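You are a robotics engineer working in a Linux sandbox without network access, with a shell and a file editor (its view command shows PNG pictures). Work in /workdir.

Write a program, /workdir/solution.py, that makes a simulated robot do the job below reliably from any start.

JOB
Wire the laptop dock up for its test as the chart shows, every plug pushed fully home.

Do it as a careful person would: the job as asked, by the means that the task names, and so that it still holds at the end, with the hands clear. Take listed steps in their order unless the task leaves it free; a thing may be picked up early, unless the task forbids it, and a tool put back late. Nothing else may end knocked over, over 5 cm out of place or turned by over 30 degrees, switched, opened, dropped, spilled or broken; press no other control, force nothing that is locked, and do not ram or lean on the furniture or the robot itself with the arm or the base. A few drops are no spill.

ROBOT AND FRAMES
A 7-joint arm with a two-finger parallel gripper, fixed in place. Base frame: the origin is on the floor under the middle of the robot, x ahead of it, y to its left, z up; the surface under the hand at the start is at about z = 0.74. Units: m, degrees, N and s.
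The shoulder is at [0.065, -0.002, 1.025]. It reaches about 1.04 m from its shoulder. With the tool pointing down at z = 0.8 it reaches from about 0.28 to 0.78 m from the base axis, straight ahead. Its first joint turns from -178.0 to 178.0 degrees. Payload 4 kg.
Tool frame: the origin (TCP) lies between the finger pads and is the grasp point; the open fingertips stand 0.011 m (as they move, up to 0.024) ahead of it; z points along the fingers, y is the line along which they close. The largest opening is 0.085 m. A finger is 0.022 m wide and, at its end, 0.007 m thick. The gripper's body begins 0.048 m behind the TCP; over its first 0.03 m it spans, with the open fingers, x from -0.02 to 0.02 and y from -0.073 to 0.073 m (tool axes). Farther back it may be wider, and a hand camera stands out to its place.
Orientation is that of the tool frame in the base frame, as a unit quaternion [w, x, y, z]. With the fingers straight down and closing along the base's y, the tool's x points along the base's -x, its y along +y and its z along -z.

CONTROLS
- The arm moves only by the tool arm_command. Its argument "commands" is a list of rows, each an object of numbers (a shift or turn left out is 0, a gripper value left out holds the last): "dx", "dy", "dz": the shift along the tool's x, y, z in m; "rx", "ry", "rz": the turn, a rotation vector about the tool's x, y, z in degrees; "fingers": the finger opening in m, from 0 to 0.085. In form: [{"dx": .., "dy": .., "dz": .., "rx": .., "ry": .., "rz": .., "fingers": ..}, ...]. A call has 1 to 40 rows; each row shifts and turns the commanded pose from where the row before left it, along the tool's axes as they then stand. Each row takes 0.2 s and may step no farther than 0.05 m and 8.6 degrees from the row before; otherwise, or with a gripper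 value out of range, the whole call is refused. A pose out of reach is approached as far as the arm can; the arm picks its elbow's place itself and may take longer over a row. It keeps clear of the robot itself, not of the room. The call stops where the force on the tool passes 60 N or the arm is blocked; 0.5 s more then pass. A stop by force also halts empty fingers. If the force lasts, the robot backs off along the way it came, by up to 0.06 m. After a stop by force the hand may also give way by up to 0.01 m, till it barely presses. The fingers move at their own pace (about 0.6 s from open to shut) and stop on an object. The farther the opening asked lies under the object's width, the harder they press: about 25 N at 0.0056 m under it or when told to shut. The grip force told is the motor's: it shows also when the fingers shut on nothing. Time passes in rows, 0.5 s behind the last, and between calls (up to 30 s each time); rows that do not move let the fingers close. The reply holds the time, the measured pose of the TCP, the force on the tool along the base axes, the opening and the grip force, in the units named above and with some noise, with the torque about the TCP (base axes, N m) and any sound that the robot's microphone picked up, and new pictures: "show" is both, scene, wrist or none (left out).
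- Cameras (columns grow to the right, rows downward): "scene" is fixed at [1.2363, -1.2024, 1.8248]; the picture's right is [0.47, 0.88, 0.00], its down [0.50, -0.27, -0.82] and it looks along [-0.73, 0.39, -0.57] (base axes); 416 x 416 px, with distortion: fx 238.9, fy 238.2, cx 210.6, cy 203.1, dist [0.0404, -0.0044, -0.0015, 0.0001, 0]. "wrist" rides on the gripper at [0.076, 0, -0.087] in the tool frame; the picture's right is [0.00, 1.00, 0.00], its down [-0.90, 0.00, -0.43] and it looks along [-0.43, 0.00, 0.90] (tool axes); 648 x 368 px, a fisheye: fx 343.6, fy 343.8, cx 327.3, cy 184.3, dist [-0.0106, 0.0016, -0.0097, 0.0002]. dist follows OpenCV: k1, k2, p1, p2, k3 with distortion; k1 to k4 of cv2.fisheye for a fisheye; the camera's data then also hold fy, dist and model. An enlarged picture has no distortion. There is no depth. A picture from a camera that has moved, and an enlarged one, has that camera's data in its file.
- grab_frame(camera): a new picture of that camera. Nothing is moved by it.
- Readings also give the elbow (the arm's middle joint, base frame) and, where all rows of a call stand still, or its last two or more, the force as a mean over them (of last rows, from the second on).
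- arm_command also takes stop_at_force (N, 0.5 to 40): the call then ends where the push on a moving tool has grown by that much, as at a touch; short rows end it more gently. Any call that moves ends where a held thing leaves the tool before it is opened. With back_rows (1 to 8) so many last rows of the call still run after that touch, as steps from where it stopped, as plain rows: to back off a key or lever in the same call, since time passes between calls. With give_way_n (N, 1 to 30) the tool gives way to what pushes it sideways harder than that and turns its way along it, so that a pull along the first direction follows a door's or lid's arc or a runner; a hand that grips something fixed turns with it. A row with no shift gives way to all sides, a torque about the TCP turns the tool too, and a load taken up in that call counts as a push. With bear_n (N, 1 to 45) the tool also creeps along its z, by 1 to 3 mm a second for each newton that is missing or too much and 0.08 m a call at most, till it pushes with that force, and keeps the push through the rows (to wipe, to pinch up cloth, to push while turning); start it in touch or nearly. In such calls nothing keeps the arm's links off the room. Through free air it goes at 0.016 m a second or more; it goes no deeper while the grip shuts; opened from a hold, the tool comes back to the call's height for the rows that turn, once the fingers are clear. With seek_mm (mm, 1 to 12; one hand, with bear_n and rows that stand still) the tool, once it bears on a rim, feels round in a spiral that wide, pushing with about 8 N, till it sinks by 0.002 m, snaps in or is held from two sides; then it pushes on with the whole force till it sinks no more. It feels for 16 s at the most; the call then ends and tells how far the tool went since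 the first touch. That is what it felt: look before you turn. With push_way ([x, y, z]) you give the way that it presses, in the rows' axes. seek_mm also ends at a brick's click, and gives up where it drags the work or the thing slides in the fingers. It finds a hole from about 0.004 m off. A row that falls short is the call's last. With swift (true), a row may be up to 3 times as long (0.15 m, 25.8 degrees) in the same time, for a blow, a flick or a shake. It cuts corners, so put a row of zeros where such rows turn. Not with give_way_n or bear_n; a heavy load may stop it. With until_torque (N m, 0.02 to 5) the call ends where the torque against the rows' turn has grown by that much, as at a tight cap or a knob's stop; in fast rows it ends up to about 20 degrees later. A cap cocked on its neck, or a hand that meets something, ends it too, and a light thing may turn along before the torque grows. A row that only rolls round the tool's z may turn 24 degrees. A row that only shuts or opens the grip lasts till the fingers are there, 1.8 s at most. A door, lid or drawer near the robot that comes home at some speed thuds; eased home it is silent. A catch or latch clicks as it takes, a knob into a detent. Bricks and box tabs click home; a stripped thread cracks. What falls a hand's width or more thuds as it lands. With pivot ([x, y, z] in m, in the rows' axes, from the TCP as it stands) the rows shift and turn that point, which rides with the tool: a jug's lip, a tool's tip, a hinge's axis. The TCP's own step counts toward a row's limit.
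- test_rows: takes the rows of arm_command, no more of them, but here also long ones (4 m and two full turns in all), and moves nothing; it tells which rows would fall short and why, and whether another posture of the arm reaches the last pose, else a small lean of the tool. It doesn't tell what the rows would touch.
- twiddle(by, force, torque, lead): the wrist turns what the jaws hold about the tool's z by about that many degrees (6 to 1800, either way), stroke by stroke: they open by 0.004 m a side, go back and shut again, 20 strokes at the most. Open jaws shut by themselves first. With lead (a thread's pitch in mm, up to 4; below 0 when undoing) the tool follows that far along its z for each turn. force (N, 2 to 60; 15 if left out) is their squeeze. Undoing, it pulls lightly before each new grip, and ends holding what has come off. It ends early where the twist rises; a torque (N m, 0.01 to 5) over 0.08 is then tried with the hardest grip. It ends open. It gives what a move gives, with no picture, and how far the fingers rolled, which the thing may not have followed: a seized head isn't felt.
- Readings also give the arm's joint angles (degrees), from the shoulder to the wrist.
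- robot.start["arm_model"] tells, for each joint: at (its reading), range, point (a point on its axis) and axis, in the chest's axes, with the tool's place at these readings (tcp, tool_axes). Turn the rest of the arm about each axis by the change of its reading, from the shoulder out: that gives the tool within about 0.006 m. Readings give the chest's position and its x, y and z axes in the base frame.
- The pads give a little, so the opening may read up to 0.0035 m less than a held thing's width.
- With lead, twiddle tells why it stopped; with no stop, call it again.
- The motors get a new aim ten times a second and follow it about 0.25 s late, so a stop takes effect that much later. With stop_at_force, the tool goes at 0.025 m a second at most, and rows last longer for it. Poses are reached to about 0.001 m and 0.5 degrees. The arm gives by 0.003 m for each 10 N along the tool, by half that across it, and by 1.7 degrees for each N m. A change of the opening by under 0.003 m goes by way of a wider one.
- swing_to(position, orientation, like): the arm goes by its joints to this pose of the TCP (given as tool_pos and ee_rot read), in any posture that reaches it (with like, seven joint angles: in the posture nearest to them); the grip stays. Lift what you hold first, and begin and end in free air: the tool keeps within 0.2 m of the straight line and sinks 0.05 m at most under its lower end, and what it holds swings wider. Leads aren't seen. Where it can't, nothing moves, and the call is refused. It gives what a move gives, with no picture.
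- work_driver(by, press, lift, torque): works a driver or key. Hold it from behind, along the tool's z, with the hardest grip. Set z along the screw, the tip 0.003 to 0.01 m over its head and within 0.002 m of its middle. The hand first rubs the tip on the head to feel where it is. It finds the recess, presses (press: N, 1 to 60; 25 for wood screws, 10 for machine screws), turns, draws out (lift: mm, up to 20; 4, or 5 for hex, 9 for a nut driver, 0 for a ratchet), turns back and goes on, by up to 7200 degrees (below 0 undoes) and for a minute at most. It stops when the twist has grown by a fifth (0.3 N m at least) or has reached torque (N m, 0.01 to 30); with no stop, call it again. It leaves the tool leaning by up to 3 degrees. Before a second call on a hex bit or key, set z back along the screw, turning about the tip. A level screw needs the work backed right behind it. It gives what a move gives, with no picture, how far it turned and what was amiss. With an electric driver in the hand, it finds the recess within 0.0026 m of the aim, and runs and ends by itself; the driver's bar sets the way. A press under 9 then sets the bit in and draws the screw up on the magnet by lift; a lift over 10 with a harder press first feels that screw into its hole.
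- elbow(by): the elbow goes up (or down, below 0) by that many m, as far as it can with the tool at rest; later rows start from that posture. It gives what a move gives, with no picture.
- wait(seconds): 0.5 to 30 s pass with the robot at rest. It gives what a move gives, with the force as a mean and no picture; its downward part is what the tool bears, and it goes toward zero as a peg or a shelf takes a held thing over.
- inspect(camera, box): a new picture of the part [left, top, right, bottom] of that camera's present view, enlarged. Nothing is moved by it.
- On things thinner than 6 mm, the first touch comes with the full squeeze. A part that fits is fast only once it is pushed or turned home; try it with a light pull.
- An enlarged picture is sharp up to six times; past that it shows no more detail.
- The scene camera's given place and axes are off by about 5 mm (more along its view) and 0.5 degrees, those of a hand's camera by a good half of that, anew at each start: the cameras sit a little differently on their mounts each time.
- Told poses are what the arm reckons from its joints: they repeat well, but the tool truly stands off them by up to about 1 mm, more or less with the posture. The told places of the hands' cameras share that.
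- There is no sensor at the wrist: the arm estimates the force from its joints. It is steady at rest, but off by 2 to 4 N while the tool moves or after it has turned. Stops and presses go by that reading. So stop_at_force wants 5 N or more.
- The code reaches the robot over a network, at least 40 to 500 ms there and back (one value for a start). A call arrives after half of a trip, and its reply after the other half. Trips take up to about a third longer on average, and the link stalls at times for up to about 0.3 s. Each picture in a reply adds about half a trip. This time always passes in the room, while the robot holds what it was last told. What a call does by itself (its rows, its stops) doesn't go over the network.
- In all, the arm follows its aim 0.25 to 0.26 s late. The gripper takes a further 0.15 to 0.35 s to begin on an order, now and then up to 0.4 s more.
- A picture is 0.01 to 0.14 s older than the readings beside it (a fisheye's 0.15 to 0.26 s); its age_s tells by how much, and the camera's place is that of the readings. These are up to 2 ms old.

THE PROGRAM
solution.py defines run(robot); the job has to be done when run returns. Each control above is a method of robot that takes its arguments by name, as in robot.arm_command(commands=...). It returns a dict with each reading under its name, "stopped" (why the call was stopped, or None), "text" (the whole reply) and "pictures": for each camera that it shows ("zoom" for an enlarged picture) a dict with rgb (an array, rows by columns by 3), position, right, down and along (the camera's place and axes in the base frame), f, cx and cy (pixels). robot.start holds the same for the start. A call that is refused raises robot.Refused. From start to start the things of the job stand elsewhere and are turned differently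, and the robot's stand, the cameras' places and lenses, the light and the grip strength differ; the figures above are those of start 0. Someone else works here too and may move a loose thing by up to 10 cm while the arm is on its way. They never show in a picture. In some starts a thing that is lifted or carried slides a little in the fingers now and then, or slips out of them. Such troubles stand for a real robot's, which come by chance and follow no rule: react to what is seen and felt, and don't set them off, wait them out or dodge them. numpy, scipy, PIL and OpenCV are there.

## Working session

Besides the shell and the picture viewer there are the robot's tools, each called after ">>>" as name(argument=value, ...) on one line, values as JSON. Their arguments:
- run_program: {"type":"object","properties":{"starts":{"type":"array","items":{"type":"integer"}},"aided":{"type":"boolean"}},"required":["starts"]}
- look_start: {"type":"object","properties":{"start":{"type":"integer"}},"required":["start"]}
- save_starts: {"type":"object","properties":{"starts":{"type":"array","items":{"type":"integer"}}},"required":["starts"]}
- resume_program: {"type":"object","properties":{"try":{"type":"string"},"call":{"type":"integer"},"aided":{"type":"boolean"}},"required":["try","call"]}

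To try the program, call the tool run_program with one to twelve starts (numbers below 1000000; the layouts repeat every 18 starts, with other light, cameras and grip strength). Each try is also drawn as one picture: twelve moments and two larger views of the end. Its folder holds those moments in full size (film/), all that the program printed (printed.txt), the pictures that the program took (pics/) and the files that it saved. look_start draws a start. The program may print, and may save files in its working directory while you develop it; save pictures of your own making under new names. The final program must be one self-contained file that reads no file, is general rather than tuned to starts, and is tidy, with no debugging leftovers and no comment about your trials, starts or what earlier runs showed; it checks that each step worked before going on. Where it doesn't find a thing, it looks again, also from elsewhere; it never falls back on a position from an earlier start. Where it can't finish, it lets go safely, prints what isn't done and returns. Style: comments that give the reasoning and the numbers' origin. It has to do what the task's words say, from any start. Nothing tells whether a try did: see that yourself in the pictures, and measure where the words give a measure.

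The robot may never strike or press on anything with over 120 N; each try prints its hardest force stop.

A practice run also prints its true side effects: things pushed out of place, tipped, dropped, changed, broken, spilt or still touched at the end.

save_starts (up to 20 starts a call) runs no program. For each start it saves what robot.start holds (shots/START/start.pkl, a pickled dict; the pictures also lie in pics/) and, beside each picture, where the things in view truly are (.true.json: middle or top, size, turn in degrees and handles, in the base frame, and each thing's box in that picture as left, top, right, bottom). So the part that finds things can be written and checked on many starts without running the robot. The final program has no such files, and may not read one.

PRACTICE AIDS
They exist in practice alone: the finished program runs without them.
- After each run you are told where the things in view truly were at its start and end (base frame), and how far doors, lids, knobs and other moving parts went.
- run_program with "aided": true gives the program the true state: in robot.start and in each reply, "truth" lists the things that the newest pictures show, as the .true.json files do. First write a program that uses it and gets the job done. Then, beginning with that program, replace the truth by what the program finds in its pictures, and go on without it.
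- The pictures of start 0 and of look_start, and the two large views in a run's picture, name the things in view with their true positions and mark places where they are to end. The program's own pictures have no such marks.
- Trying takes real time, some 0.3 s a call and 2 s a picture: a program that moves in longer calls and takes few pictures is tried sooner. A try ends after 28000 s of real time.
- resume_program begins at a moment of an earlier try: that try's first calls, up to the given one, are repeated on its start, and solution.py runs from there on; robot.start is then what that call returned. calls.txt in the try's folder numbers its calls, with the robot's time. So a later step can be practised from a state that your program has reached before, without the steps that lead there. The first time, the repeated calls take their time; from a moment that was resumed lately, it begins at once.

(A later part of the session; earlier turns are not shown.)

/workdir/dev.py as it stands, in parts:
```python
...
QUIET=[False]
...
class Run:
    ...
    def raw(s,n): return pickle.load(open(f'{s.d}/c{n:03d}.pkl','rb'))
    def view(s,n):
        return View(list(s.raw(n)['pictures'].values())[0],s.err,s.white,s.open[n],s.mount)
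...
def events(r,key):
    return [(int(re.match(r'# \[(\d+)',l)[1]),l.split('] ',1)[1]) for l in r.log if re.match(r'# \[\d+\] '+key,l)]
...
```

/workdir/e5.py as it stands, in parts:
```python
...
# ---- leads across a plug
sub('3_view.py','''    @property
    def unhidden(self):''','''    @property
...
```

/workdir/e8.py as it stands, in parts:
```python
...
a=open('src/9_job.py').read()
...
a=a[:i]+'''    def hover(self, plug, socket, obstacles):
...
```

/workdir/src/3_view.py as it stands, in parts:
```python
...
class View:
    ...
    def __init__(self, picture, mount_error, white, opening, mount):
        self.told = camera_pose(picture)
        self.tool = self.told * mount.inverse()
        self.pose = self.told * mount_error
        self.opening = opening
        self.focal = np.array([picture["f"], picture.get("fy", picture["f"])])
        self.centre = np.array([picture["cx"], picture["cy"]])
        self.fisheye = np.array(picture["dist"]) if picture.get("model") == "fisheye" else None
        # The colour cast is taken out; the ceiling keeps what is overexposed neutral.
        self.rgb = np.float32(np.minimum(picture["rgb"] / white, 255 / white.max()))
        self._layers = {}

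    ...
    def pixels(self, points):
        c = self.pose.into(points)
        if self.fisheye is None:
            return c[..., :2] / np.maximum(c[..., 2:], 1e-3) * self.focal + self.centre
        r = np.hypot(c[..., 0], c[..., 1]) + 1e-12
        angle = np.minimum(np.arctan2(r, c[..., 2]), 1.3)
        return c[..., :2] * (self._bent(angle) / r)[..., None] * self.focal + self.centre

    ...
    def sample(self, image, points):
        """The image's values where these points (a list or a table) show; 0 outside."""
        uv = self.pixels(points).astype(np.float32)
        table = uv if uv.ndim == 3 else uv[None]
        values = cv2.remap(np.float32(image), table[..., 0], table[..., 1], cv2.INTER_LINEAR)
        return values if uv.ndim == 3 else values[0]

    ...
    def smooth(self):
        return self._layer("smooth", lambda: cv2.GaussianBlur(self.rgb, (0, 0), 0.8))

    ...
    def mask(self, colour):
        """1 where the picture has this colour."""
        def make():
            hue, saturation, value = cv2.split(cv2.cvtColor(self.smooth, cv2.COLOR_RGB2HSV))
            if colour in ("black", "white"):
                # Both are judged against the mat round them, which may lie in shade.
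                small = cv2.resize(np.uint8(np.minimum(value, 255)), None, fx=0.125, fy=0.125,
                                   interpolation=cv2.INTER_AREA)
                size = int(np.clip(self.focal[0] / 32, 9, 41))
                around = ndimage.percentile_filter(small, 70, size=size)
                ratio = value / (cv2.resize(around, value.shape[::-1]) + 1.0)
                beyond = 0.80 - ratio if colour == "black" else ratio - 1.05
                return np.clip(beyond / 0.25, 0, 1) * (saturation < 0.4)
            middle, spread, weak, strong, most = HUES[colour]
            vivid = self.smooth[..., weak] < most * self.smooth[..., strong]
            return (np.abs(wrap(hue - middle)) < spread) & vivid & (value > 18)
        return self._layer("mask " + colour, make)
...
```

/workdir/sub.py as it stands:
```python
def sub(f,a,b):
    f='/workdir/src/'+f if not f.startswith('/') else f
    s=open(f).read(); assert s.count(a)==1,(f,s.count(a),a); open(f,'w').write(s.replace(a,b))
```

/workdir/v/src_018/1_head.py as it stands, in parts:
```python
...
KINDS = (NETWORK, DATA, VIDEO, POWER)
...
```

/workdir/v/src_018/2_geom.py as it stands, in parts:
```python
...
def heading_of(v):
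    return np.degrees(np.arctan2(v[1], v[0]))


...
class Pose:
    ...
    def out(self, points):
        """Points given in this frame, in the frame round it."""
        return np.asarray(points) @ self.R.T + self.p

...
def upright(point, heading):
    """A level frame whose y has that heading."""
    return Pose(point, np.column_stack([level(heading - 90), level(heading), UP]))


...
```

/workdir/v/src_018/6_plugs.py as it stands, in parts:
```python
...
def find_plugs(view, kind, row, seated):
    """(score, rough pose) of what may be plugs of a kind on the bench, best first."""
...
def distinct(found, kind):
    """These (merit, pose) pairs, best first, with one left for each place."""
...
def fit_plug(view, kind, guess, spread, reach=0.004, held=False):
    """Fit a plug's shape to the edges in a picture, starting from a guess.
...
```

```bash
cd /workdir && cat src/9_*.py; echo -----------; cat dev_tail.py; cat st.py; cat dev.py
```

```text
# ---------------------------------------------------------------- the job

class Job:
    """The wiring itself, with what is known of the plugs."""

    ROUNDS = 32  # eight plugs, and room for mishaps

    def __init__(self, arm, bench, wanted):
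        self.arm, self.bench, self.row = arm, bench, bench.row
        # Short leads come first, as the long ones would be dragged over them. The dock's
        # end comes first, as the other end then springs away from the crowded middle.
        self.wanted = sorted(wanted, key=lambda s: (KINDS.index(s.kind), abs(s.x)))
        self.seated = []  # sockets in which a plug was seen to be home
        self.loose = []  # plugs that were seen on the bench
        self.mistaken = []  # places at which a closer look showed no plug
        self.held = None  # the plug in the fingers, with its pose in the tool frame
        self.pushed = {}  # for each socket, how many pops had been heard when its plug went home
        self.flush = {}  # and the gap that a picture showed just after that
        self.failures = Counter()

    @property
    def todo(self):
        return [socket for socket in self.wanted if socket not in self.seated]

    @property
    def seats(self):
        return [mouth(self.row, socket) for socket in self.seated]

    @property
    def pops(self):
        """How often a plug was heard to be pulled from its latch."""
        return self.arm.heard.count("pop")

    def obstacles(self, without=(), also_seated=()):
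        seated = [Plug(s.kind, mouth(self.row, s)) for s in [*self.seated, *also_seated]]
        return ([plug_points(plug, 0.07) for plug in seated]
                + [plug_points(plug, 0.02) for plug in self.loose if plug not in without])

    # ---- finding and choosing

    def look_over(self):
        """Find the loose plugs, from more places if some are missing."""
        missing = Counter(socket.kind for socket in self.todo)
        here = self.row.into(self.arm.pose.p)[0]
        side = np.sign(min(self.todo, key=lambda socket: abs(socket.x - here)).x)
        seen = {kind: [] for kind in missing}
        for x, y in ((0.16, -0.11), (-0.16, -0.11), (-0.3, -0.08), (0.0, -0.08), (0.3, -0.08)):
            self.bench.look_down(self.row.out([side * x, y, 0.0]), 0.31)
            view = self.arm.look()
            for kind in missing:
                for score, guess in find_plugs(view, kind, self.row, self.seats):
                    fit = fit_plug(view, kind, guess, (3, 3, 1, 4, 8, 8), 0.003)
                    doubts = sum(np.linalg.norm(fit.pose.p - place) < 0.015 for place in self.mistaken)
                    seen[kind].append((score + fit.body + fit.label - 0.2 * doubts, fit.pose))
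            found = [(merit, Plug(kind, pose)) for kind in missing
                     for merit, pose in distinct(seen[kind], kind)[:missing[kind]]]
            dbg("loose", [(p.kind.colour, round(float(m), 2), self.row.into(p.pose.p)[:2].round(3).tolist(), round(wrap(heading_of(p.pose.R[:, 1]) - self.bench.heading))) for m, p in found])
            # A plug that lies flat reaches a merit of 2 to 3, leads and shadows 1.5 at most.
            self.loose = [plug for merit, plug in found if merit > 1.7]
            if len(self.loose) == len(self.todo):
                return
        self.loose = self.loose or [plug for _, plug in found]

    def choose(self):
        """The next plug and its socket: easy to pick, and not in the way of others once seated."""
        def cost(plug, gone, also_seated=()):
            choices = grips(plug, self.bench, self.obstacles([plug, gone], also_seated))
            return choices[0].cost if choices else 20.0

        def place(plug):
            return self.row.into(body_middle(*plug))[:2]

        options = []
        for rank, socket in enumerate(self.todo):
            mate = next(s for s in self.wanted if s.kind is socket.kind and s is not socket)
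            middle, outward = (socket.x + mate.x) / 2, np.sign(socket.x - mate.x)
            plugs = [plug for plug in self.loose if plug.kind is socket.kind]
            if not plugs:
                continue
            plug = max(plugs, key=lambda p: outward * place(p)[0])  # so that the ends do not cross
            total = 0.3 * rank + 1.5 * self.failures[socket] + cost(plug, None)
            for other in self.loose:
                if other is not plug and other.pose.gap(mouth(self.row, socket))[0] < 0.15:
                    total += cost(other, plug, [socket]) - cost(other, plug)
                # The lead will hang between its sockets and reach the bench some 0.11 m out.
                x, y = place(other)
                if other.kind is not plug.kind and abs(x - middle) < abs(socket.x - middle) + 0.015:
                    total += np.interp(-y, [0.08, 0.11], [0, 3])
            if mate in self.todo:
                total += 3 * (socket.kind in (NETWORK, DATA) and abs(mate.x) < abs(socket.x))
                total += 8 * (len(plugs) == 1 and outward * (place(plug)[0] - middle) < 0)
            options.append((total, plug, socket))
        dbg("options", [(s.name, round(float(c), 1)) for c, _, s in options])
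        if not options:
            raise Trouble("no loose plug is to be seen")
        return min(options, key=lambda option: option[0])[1:]

    def examine(self, rough):
        """Measure a loose plug and the leads near it; from both sides too, if no label shows."""
        kind, middle, fits = rough.kind, body_middle(*rough), []
        view = from_behind = self.arm.zoom(middle, 0.05)
        for aside in (0.0, 0.12, -0.12):
            if aside:
                self.bench.look_down(middle + aside * rough.pose.R[:, 0], 0.25)
                view = self.arm.zoom(middle, 0.045)
            starts = [rough.pose] + [pose for _, pose in find_plugs(view, kind, self.row, self.seats)[:2]]
            off = 30 if aside else 4  # it may not lie on the bench, but hang from a socket or a lead
            fit = best_fit(view, kind, ways_to_lie(kind, starts), (off, off, off, 6, 10, 10))
            dbg("close", kind.colour, fit.pose.p, self.row.into(body_middle(kind, fit.pose)), rotvec(self.row.R.T @ fit.pose.R), fit.body, fit.label)
            fits.append(fit._replace(pose=rested(kind, fit.pose, view.pose.p, self.row.p[2])))
            if min(fit.body, fit.label) > 0.5:
                break
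        fit = max(fits, key=lambda f: f.body + f.label)
        if fit.body < 0.45 or any(fit.pose.gap(seat)[0] < 0.008 for seat in self.seats):
            self.mistaken.append(rough.pose.p)
            raise Trouble("the plug is not where it seemed to be")
        plug = Plug(kind, fit.pose)
        return plug, leads_beside(from_behind, plug)

    # ---- picking up and putting down

    def hover(self, plug, socket, obstacles):
        """Bring the open fingers over a plug, in a posture that also reaches its socket.

        A plug that lies turned far round can only be brought part of the way in one grip.
        """
        choices = grips(plug, self.bench, obstacles, shallow=self.failures[socket] % 3 == 2)
        for share, grip in product((1.0, 0.6, 0.3), choices):
            upright_hold = rolled(grip.hold, -roll_in_hand(grip.hold))
            goal = grip.tool.toward(mouth(self.row, socket) * upright_hold.inverse(), share)
            poses = [backed(grip.tool, 0.07), grip.tool, grip.tool.toward(goal, 0.5), goal]
            if self.bench.reachable(*poses):
                far, angle = self.arm.aim.gap(poses[0])
                if far < 0.03 and angle < 20 and self.arm.can_follow(poses, 2):
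                    self.arm.move(poses[0], step=0.012, fingers=grip.opening)
                else:
                    self.bench.go(*poses, fingers=grip.opening)
                return grip
        raise Trouble("the hand cannot get at the plug")

    def take(self, kind, grip, *by_way_of):
        """Lower the hovering fingers round a plug and shut them."""
        arm = self.arm
        dbg("grip", grip.tool.p, grip.cost, grip.opening, grip.hold.p, np.degrees(np.arccos(-grip.tool.R[2, 2])))
        if not arm.press(*by_way_of, grip.tool, step=0.005, rest=1, stop_at_force=10):
            arm.fingers(grip.opening + 0.012)  # this sweeps aside what is in the way
            raise Trouble("a finger met something beside the plug")
        arm.fingers(0.0)
        # A plug that lay rolled by 30 degrees or so may stay that way, clamped by two edges.
        # The pads give a little; a lead, alone or beside the plug, makes 3 mm of a difference.
        for hold in (grip.hold, rolled(grip.hold, grip.askew)):
            if -0.0025 < arm.opening - breadth(kind, hold) < 0.0015:
                self.held = Plug(kind, hold)
                return
        arm.fingers(grip.opening + 0.012)
        raise Trouble("the fingers did not shut on the plug alone")

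    def pick(self, rough, socket):
        obstacles = self.obstacles([rough])
        self.loose.remove(rough)
        self.hover(rough, socket, obstacles)
        plug, leads = self.examine(rough)
        grip = self.hover(plug, socket, obstacles)
        down, out = way_round_leads(plug, grip, leads, self.bench, obstacles)
        self.take(plug.kind, grip, backed(down, 0.07), down)
        # 55 mm up, the plug is clear of those that are seated.
        self.arm.move(backed(out, 0.001), backed(out, 0.055), step=0.01)

    def let_go(self):
        """Open just enough to miss the neighbouring plugs, and draw back."""
        self.arm.fingers(self.arm.opening + 0.009)
        self.held = None
        self.arm.move(backed(self.arm.aim, 0.05), step=0.012)

    def put_down(self, socket):
        """Lay the held plug on a free place before its socket, as straight as the arm can.

        A plug that lay rolled is rolled back by up to 55 degrees, and tips the rest of the way.
        """
        arm, bench, (kind, hold) = self.arm, self.bench, self.held
        others = np.vstack([[self.row.p + UP]] + [points for points, _ in self.obstacles()])
        places = self.row.out([[socket.x + x, y, kind.height / 2]
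                               for y in (-0.06, -0.09, -0.12) for x in (0.0, -0.03, 0.03)])
        place = max(places, key=lambda p: min(0.035, np.hypot(*(others - p)[:, :2].T).min()))
        skew = wrap(heading_of((arm.aim * hold).R[:, 1]) - bench.heading)
        roll = np.clip(roll_in_hand(hold), -55, 55)
        drawn_out = bench.raised(arm.aim, 0.0, 0.05)  # the tip may still be in a socket
        for unroll, left in product((roll, 0), (0.0, 0.2, 0.4, 0.7, 1.0)):
            frame = rolled(upright(place, bench.heading + left * skew), -unroll)
            R = frame.R @ tool_axes(90, lean_of(arm.aim))
            down = bench.off_the_mat(Pose(place - R @ hold.p, R), arm.opening)
            way = [drawn_out, bench.raised(drawn_out, 0.08, 0.05), bench.raised(down, 0.08, 0.05)]
            if bench.clearance(down, arm.opening) > 0.005 and arm.can_follow([*way, down], 2):
                arm.move(*way, step=0.01)
                break
        else:
            down = bench.off_the_mat(arm.aim.shifted(-UP), arm.opening)
        arm.press(down, step=0.005, stop_at_force=8)
        self.let_go()

    # ---- plugging in

    def target(self, socket):
        """The pose in which the held plug is to end.

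        A power plug's barrel is round, so one that its lead keeps rolling over goes in as it is.
        """
        as_it_is = socket.kind is POWER and self.failures[socket] > 0
        return rolled(mouth(self.row, socket), as_it_is * roll_in_hand(self.held.pose))

    def entering(self, target, depth):
        """The tool's pose with the held plug's tip so deep in a socket (before it, below 0)."""
        kind, hold = self.held
        tool = target * hold.inverse()
        square = abs(roll_in_hand(tool.inverse() * self.row)) < 10 and -5 < lean_of(tool) < 45
        if not square or not self.bench.clearance(tool, self.arm.opening):
            raise Trouble("the plug sits badly in the fingers")
        return tool.shifted((depth - kind.tip) * target.R[:, 1])

    def sight(self, socket):
        """Measure the held plug and its socket in one picture, so that common errors cancel."""
        (kind, hold), target = self.held, self.target(socket)
        if self.arm.opening < 0.006:
            raise Trouble("the plug has slipped out of the fingers")
        view = self.arm.zoom((self.arm.pose * hold).out([0.0, -0.003, 0.0]), 0.032)
        guesses = [nudged(kind, view.tool * hold, [0.0, slid, 0.0], [tipped, 0.0, 0.0])
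                   for tipped, slid in product((0, 15, -15), (0.0, -0.006, 0.006, -0.012))]
        fit = best_fit(view, kind, guesses, (2, 4, 4, 5, 1, 1), held=True)
        dbg("hold", kind.colour, ((view.tool * hold).inverse() * fit.pose).p * 1000, rotvec(((view.tool * hold).inverse() * fit.pose).R), fit.body, fit.label)
        if fit.body + fit.label < 0.9:
            raise Trouble("the plug cannot be made out in the fingers")
        self.held = Plug(kind, view.tool.inverse() * fit.pose)
        pixel = find_socket(view, target, kind, 0.003)
        dbg("socket", None if pixel is None else target.into(view.on_plane(pixel, target.p, target.R[:, 1])) * 1000)
        if pixel is None:
            return target
        return Pose(view.on_plane(pixel, target.p, target.p - view.pose.p), target.R)

    def push_home(self, socket, target):
        """Push the held plug in, and let go if it went home. Tells whether it did.

        The arm yields by about 1 mm for each 2 N, so aiming deeper sets the force. The
        first push shows whether the tip is in the hole or on its rim. The second gives
        some 16 N; the third follows only if the latch, which takes 11 N, has not snapped.
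        """
        arm, (kind, hold) = self.arm, self.held
        snaps = arm.heard.count("snap")
        for aim in (0.009, kind.tip + 0.008, kind.tip + 0.013):
            arm.press(self.entering(target, aim), step=0.0015, rest=2, stop_at_force=30)
            depth = target.into((arm.pose * hold).p)[1] + kind.tip
            snapped = arm.heard.count("snap") > snaps
            dbg("push", aim, target.into((arm.pose * hold).p) * 1000 + [0, 1000 * kind.tip, 0], -np.array(arm.reply.get("mean force", arm.reply["contact_force"])) @ target.R, "snap" * snapped)
            if depth < 0.0025 or (snapped and aim > kind.tip):
                break
        arm.press(arm.pose, step=0.003)  # ease off, or the freed hand would jump ahead
        if not snapped and depth < kind.tip - 0.002:
            return False
        self.pushed[socket] = self.pops
        self.flush.pop(socket, None)
        self.let_go()
        return True

    def insert(self, socket):
        """Carry the held plug to its socket, line it up and push it home."""
        arm, target = self.arm, self.target(socket)
        above = backed(self.entering(target, -0.02), 0.02)
        if not arm.can_follow([above, self.entering(target, 0.02)], 0):
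            raise Trouble("the plug needs a new grip to be turned farther")
        arm.move(above, step=0.012)
        # The picture tells left and right well, so after a miss it is the height that is varied.
        for rise in (0.0, 0.0, 0.002, -0.002):
            arm.move(self.entering(target, -0.02), step=0.008, rest=2)
            target = self.sight(socket).shifted(rise * UP)
            arm.move(self.entering(target, -0.012), self.entering(target, -0.004), step=0.005)
            if self.push_home(socket, target):
                return
        raise Trouble("the plug does not find its way in")

    def is_home(self, socket):
        """Look whether a plug is fully home here; one that may stand out is pushed again.

        A gap is seen to about 1.5 mm, its growth since the push to 0.6 mm. A plug that lies
        flush is square to 0.4 degrees; one that stands out is pulled askew by its lead.
        A pop means that some plug was pulled at, so there is less leeway after one.
        """
        kind, target = socket.kind, mouth(self.row, socket)
        rolls = (0, 40, -40, 90, -90, 135, -135, 180) if kind is POWER else (0,)
        guesses = [nudged(kind, target, [0.0, -out, 0.0], [0.0, roll, 0.0])
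                   for roll, out in product(rolls, (0.0, 0.005, 0.01))]
        for _ in range(3):
            self.bench.look_down(body_middle(kind, target), 0.22)
            view = self.arm.zoom(body_middle(kind, target), 0.04)
            fit = best_fit(view, kind, guesses, (1, 5, 0.5, 2, 10 if kind is POWER else 2, 2))
            gap = -target.into(fit.pose.p)[1]
            skew = wrap(heading_of(fit.pose.R[:, 1]) - self.bench.heading)
            dbg("seat", socket.name, target.into(fit.pose.p) * 1000, skew, fit.body, fit.label)
            if fit.body + 0.4 * fit.label < 0.6 or not -0.006 < gap < kind.tip:
                return False
            if socket in self.pushed:
                growth = gap - self.flush.setdefault(socket, min(gap, 0.0015))
                leeway = 1.2 if self.pushed[socket] == self.pops else 0.6
                if 1000 * growth < leeway and abs(skew) < leeway:  # mm and degrees
                    return True
            self.take(kind, self.hover(Plug(kind, fit.pose), socket, self.obstacles()))
            if not self.push_home(socket, self.target(socket)):
                break
        raise Trouble("the plug does not stay home")

    # ---- the whole

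    def guarded(self, step, socket, *arguments):
        """Do a step. After trouble, say what it was and end with an empty hand."""
        try:
            return step(*arguments)
        except Trouble as trouble:
            print(f"{socket.name if socket else 'Looking for plugs'}: {trouble}.")
            dbg("TROUBLE", socket and socket.name, trouble)
            self.failures[socket] += 1
        try:
            if self.held and self.arm.opening > 0.006:
                self.put_down(socket)
            else:
                self.let_go()
        except Trouble as trouble:
            print(f"While letting go: {trouble}.")
            self.let_go()

    def next_plug(self):
        self.look_over()
        return self.choose()

    def plug_in(self, plug, socket):
        self.pick(plug, socket)
        self.insert(socket)

    def wire(self):
        for _ in range(self.ROUNDS):
            if self.todo:
                plug, socket = self.guarded(self.next_plug, None) or (None, None)
                if socket:
                    self.guarded(self.plug_in, socket, plug, socket)
                self.check([socket] if socket else self.todo)
            if not self.todo:  # later work may have tugged at earlier plugs
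                pops = self.pops
                self.check(sorted(self.wanted, key=lambda s: s.x))
                if not self.todo and self.pops == pops:
                    return

    def check(self, sockets):
        for socket in sockets:
            self.seated = [s for s in self.seated if s is not socket]
            if self.guarded(self.is_home, socket, socket):
                self.seated.append(socket)


def run(robot):
    arm = Arm(robot)
    bench, job = Bench(arm), None
    try:
        bench.find()
        job = Job(arm, bench, bench.wanted_sockets())
        job.wire()
        bench.look_down(bench.row.out([0.0, -0.06, 0.0]), 0.36)  # the hand ends well clear
    except Trouble as trouble:
        print(f"Stopped: {trouble}.")
        with suppress(Trouble):  # let go of whatever is held, gently and where it is
            arm.fingers(arm.opening + 0.009)
            arm.press(at_least(arm.aim, BENCH_Z + 0.2), step=0.015)
    if job and not job.todo:
        print("All eight plugs are home.")
    else:
        print("Not done:", ", ".join(socket.name for socket in job.todo) if job else "all plugs")
-----------


# ======== development recorder (not part of the final program)
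import pickle as _pickle, traceback as _tb, time as _time
class _Rec:
    def __init__(self, robot):
        self._r = robot; self.start = robot.start; self.Refused = robot.Refused; self.n = 0
        self.log = open("log.txt", "w")
        _pickle.dump(robot.start, open("c000.pkl", "wb"))
    def __getattr__(self, name):
        def call(**k):
            try:
                r = getattr(self._r, name)(**k)
            except self.Refused as e:
                self.log.write(f"-- {name} REFUSED {e}\n"); raise
            self.n += 1
            if r.get("pictures"):
                _pickle.dump(r, open(f"c{self.n:03d}.pkl", "wb"))
            opt = {a: b for a, b in k.items() if a not in ("commands", "like", "orientation", "position")}
            t = "; ".join(l for l in r["text"].split("\n") if not l.startswith(("chest", "elbow")))
            self.log.write(f"{self.n} {name} rows={len(k.get('commands', []))} {opt} :: {t}\n"); self.log.flush()
            return r
        return call
_run = run
_REC = [None]
def dbg(*a):
    with np.printoptions(precision=4, suppress=True, linewidth=200):
        s = " ".join(str(round(float(x), 4)) if isinstance(x, (float, np.floating)) else str(x) for x in a)
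    if _REC[0] is None: print(s); return
    _REC[0].log.write(f"# [{_REC[0].n}] " + s + "\n"); _REC[0].log.flush()
def run(robot):
    _REC[0] = _Rec(robot); t0 = _time.time()
    try:
        _run(_REC[0])
    finally:
        dbg("real seconds", _time.time() - t0, "cpu", _time.process_time())
from dev import *
for d in sorted(glob.glob(f'runs/{sys.argv[1]}*'),key=lambda d:int(d.split('start')[1])):
    r=Run(d); o=d.split('_')[1]+': '
    H=[(n,l.split()[1],nums(l)) for n,l in events(r,'hold')]
    if not H: print(o,'no holds'); continue
    o+=f'holds {len(H)} minq {min(h[2][6]+h[2][7] for h in H):.2f} '+' '.join(f'[{n} {c} y{x[1]:.0f} z{x[2]:.0f} p{x[3]:.0f}]' for n,c,x in H if abs(x[1])>2.5 or abs(x[2])>2 or abs(x[3])>4)
    P=[(n,nums(l),'snap' in l) for n,l in events(r,'push')]
    first=[x[2] for n,x,s in P if x[0]==0.009]; o+=f' first {min(first):.1f}..{max(first):.1f} pushes {len(P)} nosnap {[n for n,x,s in P if x[0]>0.009 and not s]} Fmax {max(x[5] for n,x,s in P):.0f}'
    S=[(n,nums(l.split("[")[1])) for n,l in events(r,'seat')][-8:]
    o+=f' seat {min(x[1] for n,x in S):.1f}..{max(x[1] for n,x in S):.1f} sk {max(abs(x[3]) for n,x in S):.1f} q {min(x[4] for n,x in S):.2f} nosock {len(events(r,"socket None"))} looks {len(events(r,"loose"))} swings {sum("swing_to" in l for l in r.log)}'
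    C=[nums(l) for n,l in events(r,'close')]; o+=f' closeq {min(x[-2]+x[-1] for x in C):.2f}'
    o+=' heard '+str({m[1] for l in r.log if (m:=re.search(r'heard: (\w+)',l))}-{'snap'} or '')+' TR '+str([n for n,l in events(r,'TROUBLE')])
    print(o)
import glob,re,pickle,sys,vw
for _f in sorted(glob.glob('/workdir/src/[1-9]_*.py')): exec(compile(open(_f).read(),_f,'exec'))
np.set_printoptions(precision=4,suppress=True,linewidth=200)
QUIET=[False]
def dbg(*a):
    if not QUIET[0]: print(*[round(float(x),4) if isinstance(x,(float,np.floating)) else x for x in a])
class Run:
    def __init__(s,d):
        s.d=d; s.log=open(d+'/log.txt').read().split('\n')
        s.start=pickle.load(open(d+'/c000.pkl','rb'))
        s.mount=tool_pose(s.start).inverse()*camera_pose(s.start['pictures']['wrist'])
        l=[x for x in s.log if ' ROW ' in x][-1]; s.ncal=int(re.match(r'# \[(\d+)',l)[1])
        v=np.array(re.findall(r'-?\d+\.?\d*',l.split('ROW')[1]),float)
        s.row=upright(v[:3],v[3]); s.err=Pose(v[4:7],turn(v[7:10])); s.white=v[10:13]
        s.pics=[int(f[-7:-4]) for f in sorted(glob.glob(d+'/c[0-9][0-9][0-9].pkl'))][1:]
        s.open={}; w=0.085
        for l in s.log:
            m=re.match(r'(\d+) ',l)
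            if m:
                g=re.search(r'gripper_width: ([-\d.]+)',l)
                if g: w=float(g[1])
                s.open[int(m[1])]=w
    def raw(s,n): return pickle.load(open(f'{s.d}/c{n:03d}.pkl','rb'))
    def view(s,n):
        return View(list(s.raw(n)['pictures'].values())[0],s.err,s.white,s.open[n],s.mount)
def bgr(v): return np.uint8(np.clip(v.rgb,0,255))[:,:,::-1].copy()
def up(im): return np.ascontiguousarray(im[::-1,::-1])
def draw(im,v,kind,pose,col=(0,255,0)):
    P,N,L=outline(kind,pose.into(v.pose.p))
    for uv in v.pixels(pose.out(P)): cv2.circle(im,tuple(np.int32(np.round(uv*16))),16,col,-1,cv2.LINE_AA,4)
    return im
def euler(pose):
    f,r=pose.R[:,1],pose.R[:,0]
    return np.array([heading_of(f),np.degrees(np.arcsin(f[2])),np.degrees(np.arctan2(-r[2],pose.R[2,2]))]).round(2)
def whole_middle(kind,pose): return pose.out([0,(kind.tip-kind.body-0.009)/2,0])
KN={k.colour:k for k in KINDS}
def events(r,key):
    return [(int(re.match(r'# \[(\d+)',l)[1]),l.split('] ',1)[1]) for l in r.log if re.match(r'# \[\d+\] '+key,l)]
def nums(s): return np.array(re.findall(r'-?\d+\.?\d*',s),float)
def true_pose(r,n,kind,near):
    T=[t for t in r.raw(n)['truth'] if t['name'].startswith(kind.colour) and 'plug' in t['name']]
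    if not T: return None
    t=min(T,key=lambda t:np.linalg.norm(t['centre']-near))
    p=upright(t['centre'],t['yaw']+90); return p*Pose([0,-(kind.tip-kind.body-0.009)/2,0],np.eye(3))
def draw2(im,v,kind,pose):
    P,N,L=outline(kind,pose.into(v.pose.p)); o=edge_offsets(v,kind.colour,pose.out(P),N@pose.R.T,0.0006)
    tol=0.00025+0.7*v.pixel_size(pose.p)
    for uv,e in zip(v.pixels(pose.out(P)),o): cv2.circle(im,tuple(np.int32(np.round(uv*16))),28,(255,0,255) if np.isnan(e) else (0,255,0) if abs(e)<tol else (255,255,0),-1,cv2.LINE_AA,4)
    return im
```

```bash
cd /workdir && grep -n "loose\|close yellow\|hold yellow\|seat .*NET\|seat switch" runs/034_start2050/log.txt | cut -c1-330 | head -40; ls runs/034_start2050 | head -50
```

```text
31:# [20] loose [('yellow', 2.08, [-0.102, -0.038], 22), ('blue', 3.06, [0.149, -0.092], 27), ('blue', 2.61, [0.066, -0.137], 29), ('black', 2.54, [-0.028, -0.035], 7), ('black', 1.01, [-0.068, -0.237], -73), ('red', 2.44, [0.254, -0.1], 1), ('red', 2.12, [-0.041, -0.104], 0)]
34:# [22] loose [('yellow', 2.08, [-0.102, -0.038], 22), ('blue', 3.06, [0.149, -0.092], 27), ('blue', 2.61, [0.066, -0.137], 29), ('black', 2.79, [-0.027, -0.036], 5), ('black', 2.35, [-0.303, -0.061], 8), ('red', 2.44, [0.254, -0.1], 1), ('red', 2.12, [-0.041, -0.104], 0)]
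37:# [24] loose [('yellow', 2.08, [-0.102, -0.038], 22), ('blue', 3.06, [0.149, -0.092], 27), ('blue', 2.61, [0.066, -0.137], 29), ('black', 2.79, [-0.027, -0.036], 5), ('black', 2.46, [-0.303, -0.061], 6), ('red', 2.44, [0.254, -0.1], 1), ('red', 2.31, [-0.041, -0.105], 5)]
40:# [26] loose [('yellow', 2.14, [-0.105, -0.039], 27), ('yellow', 1.28, [-0.169, -0.073], 23), ('blue', 3.06, [0.149, -0.092], 27), ('blue', 2.61, [0.066, -0.137], 29), ('black', 2.79, [-0.027, -0.036], 5), ('black', 2.46, [-0.303, -0.061], 6), ('red', 2.59, [0.254, -0.101], 1), ('red', 2.31, [-0.041, -0.105], 5)]
48:# [33] loose [('yellow', 2.14, [-0.105, -0.039], 27), ('yellow', 1.28, [-0.169, -0.073], 23), ('blue', 3.06, [0.149, -0.092], 27), ('blue', 2.61, [0.066, -0.137], 29), ('black', 2.79, [-0.027, -0.036], 5), ('black', 2.46, [-0.303, -0.061], 6), ('red', 2.83, [0.255, -0.099], 0), ('red', 2.31, [-0.041, -0.105], 5)]
79:# [54] loose [('yellow', 2.24, [-0.105, -0.039], 29), ('blue', 3.09, [0.179, -0.057], -25), ('black', 2.85, [-0.027, -0.035], 7), ('black', 1.09, [-0.071, -0.239], -73), ('red', 2.65, [0.255, -0.1], 1), ('red', 2.18, [-0.041, -0.104], 0)]
87:# [61] loose [('yellow', 2.25, [-0.104, -0.039], 26), ('blue', 3.09, [0.179, -0.057], -25), ('black', 2.96, [-0.027, -0.036], 5), ('black', 1.71, [-0.3, -0.06], 5), ('red', 2.65, [0.255, -0.1], 1), ('red', 2.39, [-0.042, -0.104], 4)]
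90:# [63] loose [('yellow', 2.25, [-0.104, -0.039], 26), ('blue', 3.09, [0.179, -0.057], -25), ('black', 2.96, [-0.027, -0.036], 5), ('black', 2.48, [-0.304, -0.061], 6), ('red', 2.65, [0.255, -0.1], 1), ('red', 2.39, [-0.042, -0.104], 4)]
93:# [65] loose [('yellow', 2.39, [-0.106, -0.04], 28), ('yellow', 1.41, [-0.169, -0.072], 23), ('blue', 3.09, [0.179, -0.057], -25), ('black', 2.96, [-0.027, -0.036], 5), ('black', 2.48, [-0.304, -0.061], 6), ('red', 2.65, [0.255, -0.1], 1), ('red', 2.39, [-0.042, -0.104], 4)]
101:# [72] loose [('yellow', 2.39, [-0.106, -0.04], 28), ('yellow', 1.41, [-0.169, -0.072], 23), ('blue', 3.09, [0.179, -0.057], -25), ('black', 2.96, [-0.027, -0.036], 5), ('black', 2.48, [-0.304, -0.061], 6), ('red', 2.65, [0.255, -0.1], 1), ('red', 2.39, [-0.042, -0.104], 4)]
130:# [91] loose [('yellow', 2.05, [-0.105, -0.039], 29), ('black', 2.69, [-0.028, -0.035], 7), ('black', 1.06, [-0.073, -0.239], -73), ('red', 2.52, [0.255, -0.1], 1), ('red', 2.11, [-0.042, -0.103], 2)]
138:# [98] loose [('yellow', 2.05, [-0.105, -0.039], 29), ('black', 2.69, [-0.028, -0.035], 7), ('black', 1.74, [-0.3, -0.061], 6), ('red', 2.52, [0.255, -0.1], 1), ('red', 2.11, [-0.042, -0.103], 2)]
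141:# [100] loose [('yellow', 2.05, [-0.105, -0.039], 29), ('black', 2.72, [-0.028, -0.036], 5), ('black', 2.46, [-0.304, -0.061], 6), ('red', 2.52, [0.255, -0.1], 1), ('red', 2.22, [-0.042, -0.105], 5)]
144:# [102] loose [('yellow', 2.21, [-0.105, -0.04], 27), ('yellow', 0.85, [-0.167, -0.077], 25), ('black', 2.76, [-0.028, -0.036], 6), ('black', 2.46, [-0.304, -0.061], 6), ('red', 2.52, [0.255, -0.1], 1), ('red', 2.25, [-0.043, -0.104], 3)]
152:# [109] loose [('yellow', 2.21, [-0.105, -0.04], 27), ('yellow', 0.85, [-0.167, -0.077], 25), ('black', 2.76, [-0.028, -0.036], 6), ('black', 2.46, [-0.304, -0.061], 6), ('red', 2.92, [0.254, -0.1], 1), ('red', 2.25, [-0.043, -0.104], 3)]
161:# [116] close yellow [0.3614 0.4205 0.7451] [-0.1001 -0.0498  0.0051] [ 0.4014 -0.3389 26.7065] 1.0 1.0
171:# [123] hold yellow [-0.8718 -0.8592 -0.0071] [-0.9266 -0.0793  0.3459] 0.96 1.0
183:# [131] seat dock NET [ 0.0862  0.6301 -0.1406] 0.0519 1.0 1.0
186:# [133] loose [('black', 2.96, [-0.027, -0.036], 5), ('black', 2.36, [-0.303, -0.06], 6), ('red', 2.46, [-0.042, -0.104], 3)]
189:# [135] loose [('black', 2.96, [-0.027, -0.036], 5), ('black', 2.36, [-0.303, -0.06], 6), ('red', 2.5, [0.255, -0.1], -1), ('red', 2.46, [-0.042, -0.104], 3)]
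192:# [137] loose [('black', 2.96, [-0.027, -0.036], 5), ('black', 2.36, [-0.303, -0.06], 6), ('red', 2.93, [0.254, -0.1], 1), ('red', 2.46, [-0.042, -0.104], 3)]
195:# [139] loose [('black', 2.96, [-0.027, -0.036], 5), ('black', 2.36, [-0.303, -0.06], 6), ('red', 2.93, [0.254, -0.1], 1), ('red', 2.46, [-0.042, -0.104], 3)]
198:# [141] loose [('black', 2.96, [-0.027, -0.036], 5), ('black', 2.64, [-0.303, -0.061], 5), ('red', 2.93, [0.254, -0.1], 1), ('red', 2.46, [-0.042, -0.104], 3)]
227:# [160] loose [('black', 2.88, [-0.027, -0.036], 5), ('black', 1.83, [-0.3, -0.06], 6)]
230:# [162] loose [('black', 2.88, [-0.027, -0.036], 5), ('black', 1.83, [-0.3, -0.06], 6), ('red', 2.41, [0.255, -0.1], -1)]
233:# [164] loose [('black', 2.88, [-0.027, -0.036], 5), ('black', 1.83, [-0.3, -0.06], 6), ('red', 2.95, [0.254, -0.1], 0)]
236:# [166] loose [('yellow', 0.85, [-0.168, -0.075], 43), ('black', 3.08, [-0.027, -0.036], 5), ('black', 1.83, [-0.3, -0.06], 6), ('red', 2.95, [0.254, -0.1], 0)]
239:# [168] loose [('yellow', 0.85, [-0.168, -0.075], 43), ('black', 3.08, [-0.027, -0.036], 5), ('black', 2.41, [-0.303, -0.061], 6), ('red', 2.95, [0.254, -0.1], 0)]
268:# [187] loose [('black', 2.91, [-0.027, -0.036], 5)]
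271:# [189] loose [('black', 2.91, [-0.027, -0.036], 5), ('red', 2.41, [0.255, -0.1], -1)]
274:# [191] loose [('black', 2.91, [-0.027, -0.036], 5), ('red', 2.91, [0.254, -0.1], 0)]
277:# [193] loose [('yellow', 0.83, [-0.168, -0.075], 42), ('black', 2.95, [-0.027, -0.036], 5), ('red', 2.91, [0.254, -0.1], 0)]
280:# [195] loose [('yellow', 0.83, [-0.168, -0.075], 42), ('black', 2.95, [-0.027, -0.036], 5), ('red', 2.91, [0.254, -0.1], 0)]
319:# [224] loose [('black', 2.69, [-0.027, -0.036], 5)]
322:# [226] loose [('yellow', 1.11, [-0.144, -0.106], -150), ('black', 2.69, [-0.027, -0.036], 5)]
330:# [233] loose [('yellow', 1.11, [-0.144, -0.106], -150), ('black', 2.69, [-0.027, -0.036], 5)]
333:# [235] loose [('yellow', 1.11, [-0.144, -0.106], -150), ('black', 2.69, [-0.027, -0.036], 5)]
341:# [242] loose [('yellow', 1.11, [-0.144, -0.106], -150), ('black', 2.69, [-0.027, -0.036], 5)]
370:# [261] loose []
373:# [263] loose [('yellow', 1.07, [-0.146, -0.105], -150)]
c000.pkl
c002.pkl
c004.pkl
c006.pkl
c008.pkl
c010.pkl
c012.pkl
c014.pkl
c016.pkl
c018.pkl
c020.pkl
c022.pkl
c024.pkl
c026.pkl
c033.pkl
c037.pkl
c044.pkl
c052.pkl
c054.pkl
c061.pkl
c063.pkl
c065.pkl
c072.pkl
c074.pkl
c081.pkl
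c089.pkl
c091.pkl
c098.pkl
c100.pkl
c102.pkl
c109.pkl
c116.pkl
c123.pkl
c131.pkl
c133.pkl
c135.pkl
c137.pkl
c139.pkl
c141.pkl
c143.pkl
c150.pkl
c158.pkl
c160.pkl
c162.pkl
c164.pkl
c166.pkl
c168.pkl
c170.pkl
c177.pkl
c185.pkl
```

```bash
cd /workdir && cat > t34.py <<'E'
from dev import *
r=Run('runs/034_start2050'); print(r.white)
ims=[]
for n in (22,26):
    v=r.view(n); raw=list(r.raw(n)['pictures'].values())[0]['rgb']
    uv=v.pixels(r.row.out([-0.14,-0.07,0.006])).astype(int)
    x0,y0=max(uv[0]-100,0),max(uv[1]-70,0)
    def crop(im): return cv2.resize(im[y0:y0+140,x0:x0+200],(600,420),interpolation=cv2.INTER_NEAREST)
    m=np.uint8(v.mask('yellow')*255)
    ims.append(np.hstack([crop(raw[:,:,::-1].copy()),crop(cv2.cvtColor(m,cv2.COLOR_GRAY2BGR))]))
    for p in ([-0.169,-0.073],[-0.105,-0.039]):
        pose=upright(r.row.out([*p,0.0065]),heading_of(r.row.R[:,1])+25)
        pts=pose.out([[0,-0.021,0.0065],[0.005,-0.021,0.0065],[-0.005,-0.021,0.0065],[0,-0.003,0.0065],[0,-0.03,0.003],[0,-0.045,0]])
        print(n,p); print(v.sample(raw,pts).round()); print(v.sample(v.smooth,pts).round())
cv2.imwrite('v/a.png',np.vstack(ims))
E
python3 t34.py
```

```text
[1.0454 1.025  0.9296]
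22 [-0.169, -0.073]
[[254. 251. 116.]
 [240. 235. 120.]
 [255. 255. 123.]
 [248. 250. 120.]
 [255. 250.  98.]
 [254. 245. 117.]]
[[243. 244. 125.]
 [223. 219. 126.]
 [244. 244. 130.]
 [240. 243. 137.]
 [238. 233. 106.]
 [239. 234. 128.]]
22 [-0.105, -0.039]
[[255. 254.  98.]
 [252. 252.  94.]
 [254. 254. 102.]
 [253. 253.  89.]
 [255. 255.  98.]
 [255. 252. 105.]]
[[244. 244. 107.]
 [243. 244. 106.]
 [243. 244. 110.]
 [242. 243. 103.]
 [244. 244. 104.]
 [243. 243. 121.]]
26 [-0.169, -0.073]
[[255. 255. 128.]
 [247. 239.  99.]
 [255. 255. 130.]
 [250. 249. 141.]
 [255. 248.  88.]
 [255. 252. 106.]]
[[244. 244. 136.]
 [224. 216.  97.]
 [244. 244. 139.]
 [241. 243. 158.]
 [241. 233.  94.]
 [240. 235. 116.]]
26 [-0.105, -0.039]
[[255. 255.  94.]
 [255. 255.  91.]
 [255. 254. 114.]
 [254. 254.  86.]
 [252. 252. 106.]
 [254. 251. 133.]]
[[244. 244. 101.]
 [243. 244.  97.]
 [243. 243. 127.]
 [243. 243. 101.]
 [242. 243. 116.]
 [237. 237. 140.]]
```

View /workdir/v/a.png

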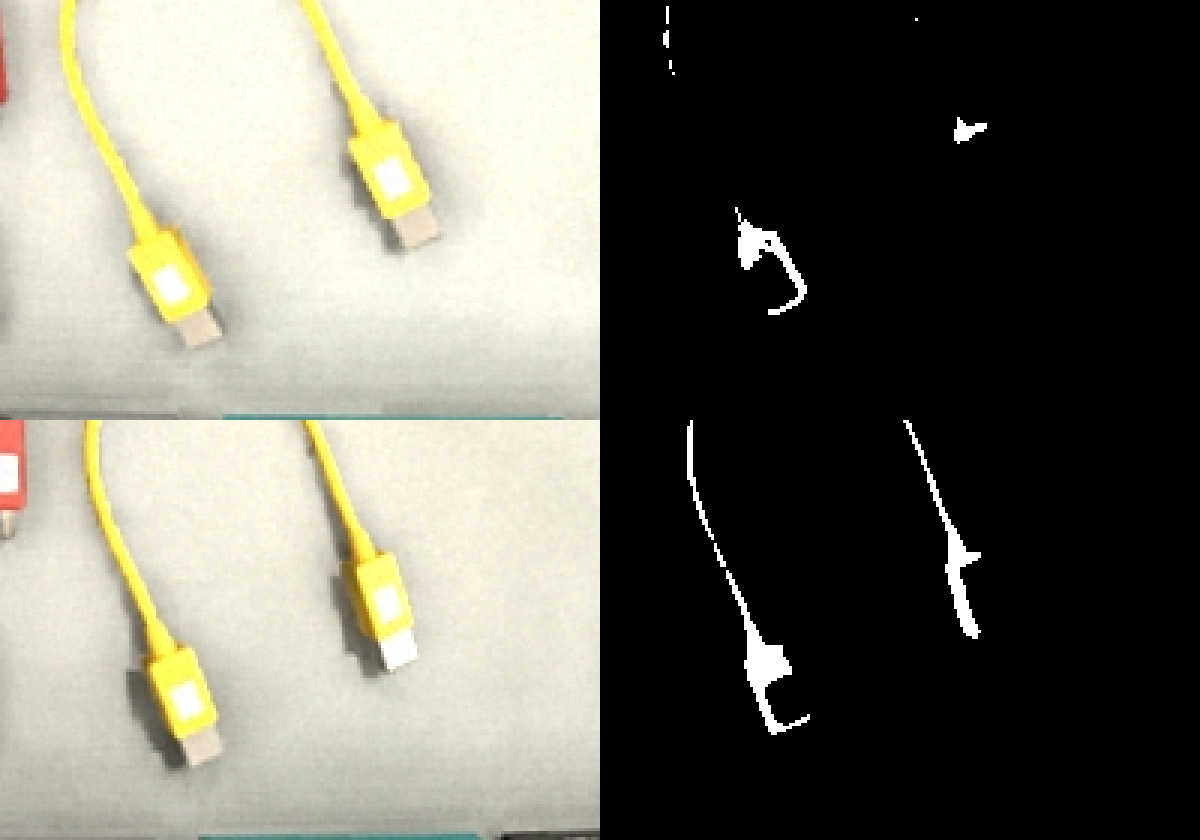

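```bash
cd /workdir && cp -r src v/src_034 && cat > t35.py <<'E'
from dev import *
import multiprocessing as mp
QUIET[0]=True
def job(d):
    r=Run(d); out=[]
    looks=[n for n,l in events(r,'loose')][:2]
    for n in looks:
        v=r.view(n)
        for kind in KINDS:
            ms=[]
            for score,guess in find_plugs(v,kind,r.row,[]):
                fit=fit_plug(v,kind,guess,(3,3,1,4,8,8),0.003)
                ms.append((score+fit.body+fit.label,fit.pose))
            out.append((kind,ms))
    s=d.split('/')[1]+': '
    for kind in KINDS:
        al=distinct([m for k,ms in out if k is kind for m in ms],kind)
        s+=f'{kind.colour} '+' '.join(f'{m:.1f}' for m,_ in al[:4])+' | '
    return s
if __name__=='__main__':
    ds=[d for p in sys.argv[1:] for d in sorted(glob.glob(f'runs/{p}*'))]
    with mp.Pool(4) as P:
        for s in P.imap(job,ds): print(s)
E
nproc; python3 t35.py 034 > v/before.txt; cat v/before.txt; cat sub.py; cat t32.py
```

```text
2
034_start1021: yellow 2.3 1.0 | blue 2.9 2.7 | black 2.8 2.5 0.9 0.9 | red 2.7 2.3 | 
034_start2016: yellow 2.7 2.4 | blue 3.1 2.8 | black 3.1 2.5 1.5 1.0 | red 2.4 2.3 1.0 | 
034_start2040: yellow 2.7 2.6 | blue 3.1 3.0 | black 3.0 3.0 1.2 1.0 | red 2.6 2.5 0.9 | 
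034_start2041: yellow 3.0 2.7 | blue 3.1 3.0 | black 3.1 3.1 1.1 1.0 | red 2.8 2.7 | 
034_start2050: yellow 2.1 | blue 3.1 2.6 | black 2.8 2.4 1.0 0.9 | red 2.4 2.1 | 
034_start2063: yellow 2.7 2.6 | blue 3.0 2.8 | black 3.0 2.9 1.5 0.9 | red 2.5 2.2 | 
034_start2092: yellow 2.7 2.7 1.0 | blue 3.2 2.9 | black 3.1 3.0 1.1 1.0 | red 2.9 2.4 | 
034_start2119: yellow 2.8 2.6 | blue 3.1 3.1 | black 3.1 2.8 1.0 1.0 | red 2.7 2.5 | 
034_start2120: yellow 3.0 2.9 | blue 3.1 2.9 | black 3.0 3.0 1.2 0.8 | red 2.6 1.6 1.0 | 
034_start2128: yellow 3.0 2.9 | blue 3.2 3.0 | black 3.1 3.1 1.5 1.1 | red 3.0 2.7 | 
034_start2135: yellow 3.1 2.7 0.9 | blue 3.1 2.8 0.9 0.6 | black 3.1 3.0 1.5 1.1 | red 2.8 2.7 | 
034_start2163: yellow 3.1 2.3 | blue 3.1 3.0 0.7 | black 3.1 2.9 1.2 1.0 | red 2.7 2.7 | 
def sub(f,a,b):
    f='/workdir/src/'+f if not f.startswith('/') else f
    s=open(f).read(); assert s.count(a)==1,(f,s.count(a),a); open(f,'w').write(s.replace(a,b))
# survey + chart under synthetic camera changes
from dev import *
from multiprocessing import Pool
QUIET[0]=True
def alter(pic,gain,gamma,warm):
    x=(pic['rgb']/255.)**gamma*(150/255)**(1-gamma)*gain*np.array([1+warm,1,1-warm])
    return dict(pic,rgb=np.uint8(np.clip(x*255,0,255)))
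def f(d):
    out=[]
    try: r=Run(d)
    except IndexError: return out
    nm=events(r,'match_row')[0][0]; looks=[n for n in r.pics if n<nm]; nc=min(n for n in r.pics if n>r.ncal)
    v=r.view(nm); grey=np.median(v.sample(v.rgb,r.row.out(grid([[-0.25,-0.12,0],[0.25,-0.04,0]],0.005))))
    w0=(r.white[0]-r.white[2])/2
    for level_,gamma,warm in [(grey,1,w0)]+list(product((90,150,225),(0.92,1.08),(-0.06,0.15))):
        a=(level_/grey,gamma,warm-w0); w=r.white**gamma*[1+a[2],1,1-a[2]]
        V=lambda n,w,e: View(alter(list(r.raw(n)['pictures'].values())[0],*a),e,w/w.mean(),0.085,r.mount)
        I=Pose(np.zeros(3),np.eye(3)); T=[];O=[]
        for n in looks:
            v=V(n,np.ones(3),I); T+=boxes_of_colour(v,'teal'); O+=boxes_of_colour(v,'orange')
        G=sorted(row_guesses(T,O),key=lambda g:np.hypot(*g.p[:2]))
        e=[g.gap(r.row) for g in G]; ok=[x[0]<0.045 and x[1]<8 for x in e]
        c=read_chart(V(nc,w,r.err),r.row); c=c and {s.name for s in SOCKETS}-{s.name for s in c}=={'switch 1','supply 12 V'}
        out.append((d[5:],(level_ if gamma!=1 else 0,gamma,round(warm,2) if gamma!=1 else 0),'first' if ok[:1]==[True] else 'later' if any(ok) else f'none T{len(T)} O{len(O)}',c))
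    return out
X=sum(Pool(2).map(f,sorted(sum([glob.glob(f'runs/{k}*') for k in sys.argv[1:]],[]))),[])
for k in dict.fromkeys(x[1] for x in X):
    print(k,dict(Counter(x[2] for x in X if x[1]==k)),dict(Counter(x[3] for x in X if x[1]==k)),[x[0] for x in X if x[1]==k and (x[2]!='first' or not x[3])][:5])
```

```bash
cd /workdir && python3 - <<'E'
from sub import sub
sub('3_view.py','''        self.rgb = np.float32(np.minimum(picture["rgb"] / white, 255 / white.max()))
''','''        self.ceiling = 255 / white.max()
        self.rgb = np.float32(np.minimum(picture["rgb"] / white, self.ceiling))
''')
sub('3_view.py','''            vivid = self.smooth[..., weak] < most * self.smooth[..., strong]
''','''            # A channel at the ceiling may truly be a third brighter than it shows.
            level_seen = self.smooth[..., strong]
            true_level = np.where(level_seen > 0.95 * self.ceiling, 1.33 * level_seen, level_seen)
            vivid = self.smooth[..., weak] < most * true_level
''')
E
python3 t35.py 034 > v/after.txt; cat v/after.txt; time python3 t32.py 022 023 034
```

```text
034_start1021: yellow 2.8 2.5 1.1 | blue 2.9 2.8 | black 2.8 2.5 0.9 0.9 | red 2.7 2.4 | 
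034_start2016: yellow 2.7 2.4 | blue 3.1 2.8 | black 3.1 2.5 1.5 1.0 | red 2.4 2.3 1.0 | 
034_start2040: yellow 2.9 2.7 | blue 3.1 3.0 | black 3.0 3.0 1.2 1.0 | red 2.6 2.5 0.9 | 
034_start2041: yellow 3.1 2.8 | blue 3.1 3.0 | black 3.1 3.1 1.1 1.0 | red 2.8 2.7 | 
034_start2050: yellow 2.3 2.2 | blue 3.1 2.7 | black 2.8 2.4 1.0 0.9 | red 2.4 2.3 | 
034_start2063: yellow 2.7 2.6 | blue 3.0 2.8 | black 3.0 2.9 1.5 0.9 | red 2.5 2.2 | 
034_start2092: yellow 3.0 2.8 1.0 | blue 3.2 2.9 | black 3.1 3.0 1.1 1.0 | red 2.9 2.4 | 
034_start2119: yellow 3.0 2.7 | blue 3.1 3.1 | black 3.1 2.8 1.0 1.0 | red 2.7 2.5 | 
034_start2120: yellow 3.1 3.1 | blue 3.1 2.9 | black 3.0 3.0 1.2 0.8 | red 2.6 2.2 1.0 | 
034_start2128: yellow 3.1 3.1 | blue 3.2 3.0 | black 3.1 3.1 1.5 1.1 | red 3.0 2.7 | 
034_start2135: yellow 3.1 2.7 0.9 | blue 3.1 2.8 0.9 0.6 | black 3.1 3.0 1.5 1.1 | red 2.8 2.7 | 
034_start2163: yellow 3.1 2.3 | blue 3.1 3.0 0.7 | black 3.1 2.9 1.2 1.0 | red 2.7 2.7 | 
(0, 1, 0) {'first': 36} {True: 36} []
(90, 0.92, -0.06) {'first': 35, 'none T1 O0': 1} {True: 36} ['034_start2092']
(90, 0.92, 0.15) {'first': 35, 'none T1 O1': 1} {True: 36} ['023_start1022']
(90, 1.08, -0.06) {'first': 36} {True: 36} []
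(90, 1.08, 0.15) {'first': 35, 'none T1 O1': 1} {True: 36} ['023_start1022']
(150, 0.92, -0.06) {'first': 35, 'none T1 O0': 1} {True: 36} ['034_start2092']
(150, 0.92, 0.15) {'first': 35, 'none T1 O1': 1} {True: 36} ['023_start1022']
(150, 1.08, -0.06) {'first': 36} {True: 36} []
(150, 1.08, 0.15) {'first': 35, 'none T1 O1': 1} {True: 36} ['023_start1022']
(225, 0.92, -0.06) {'first': 35, 'none T1 O0': 1} {True: 36} ['034_start2092']
(225, 0.92, 0.15) {'first': 35, 'none T1 O1': 1} {True: 36} ['023_start1022']
(225, 1.08, -0.06) {'first': 36} {True: 36} []
(225, 1.08, 0.15) {'first': 34, 'none T1 O1': 2} {True: 36} ['023_start1022', '034_start2040']
real	0m36.378s
user	0m57.446s
sys	0m9.147s
```

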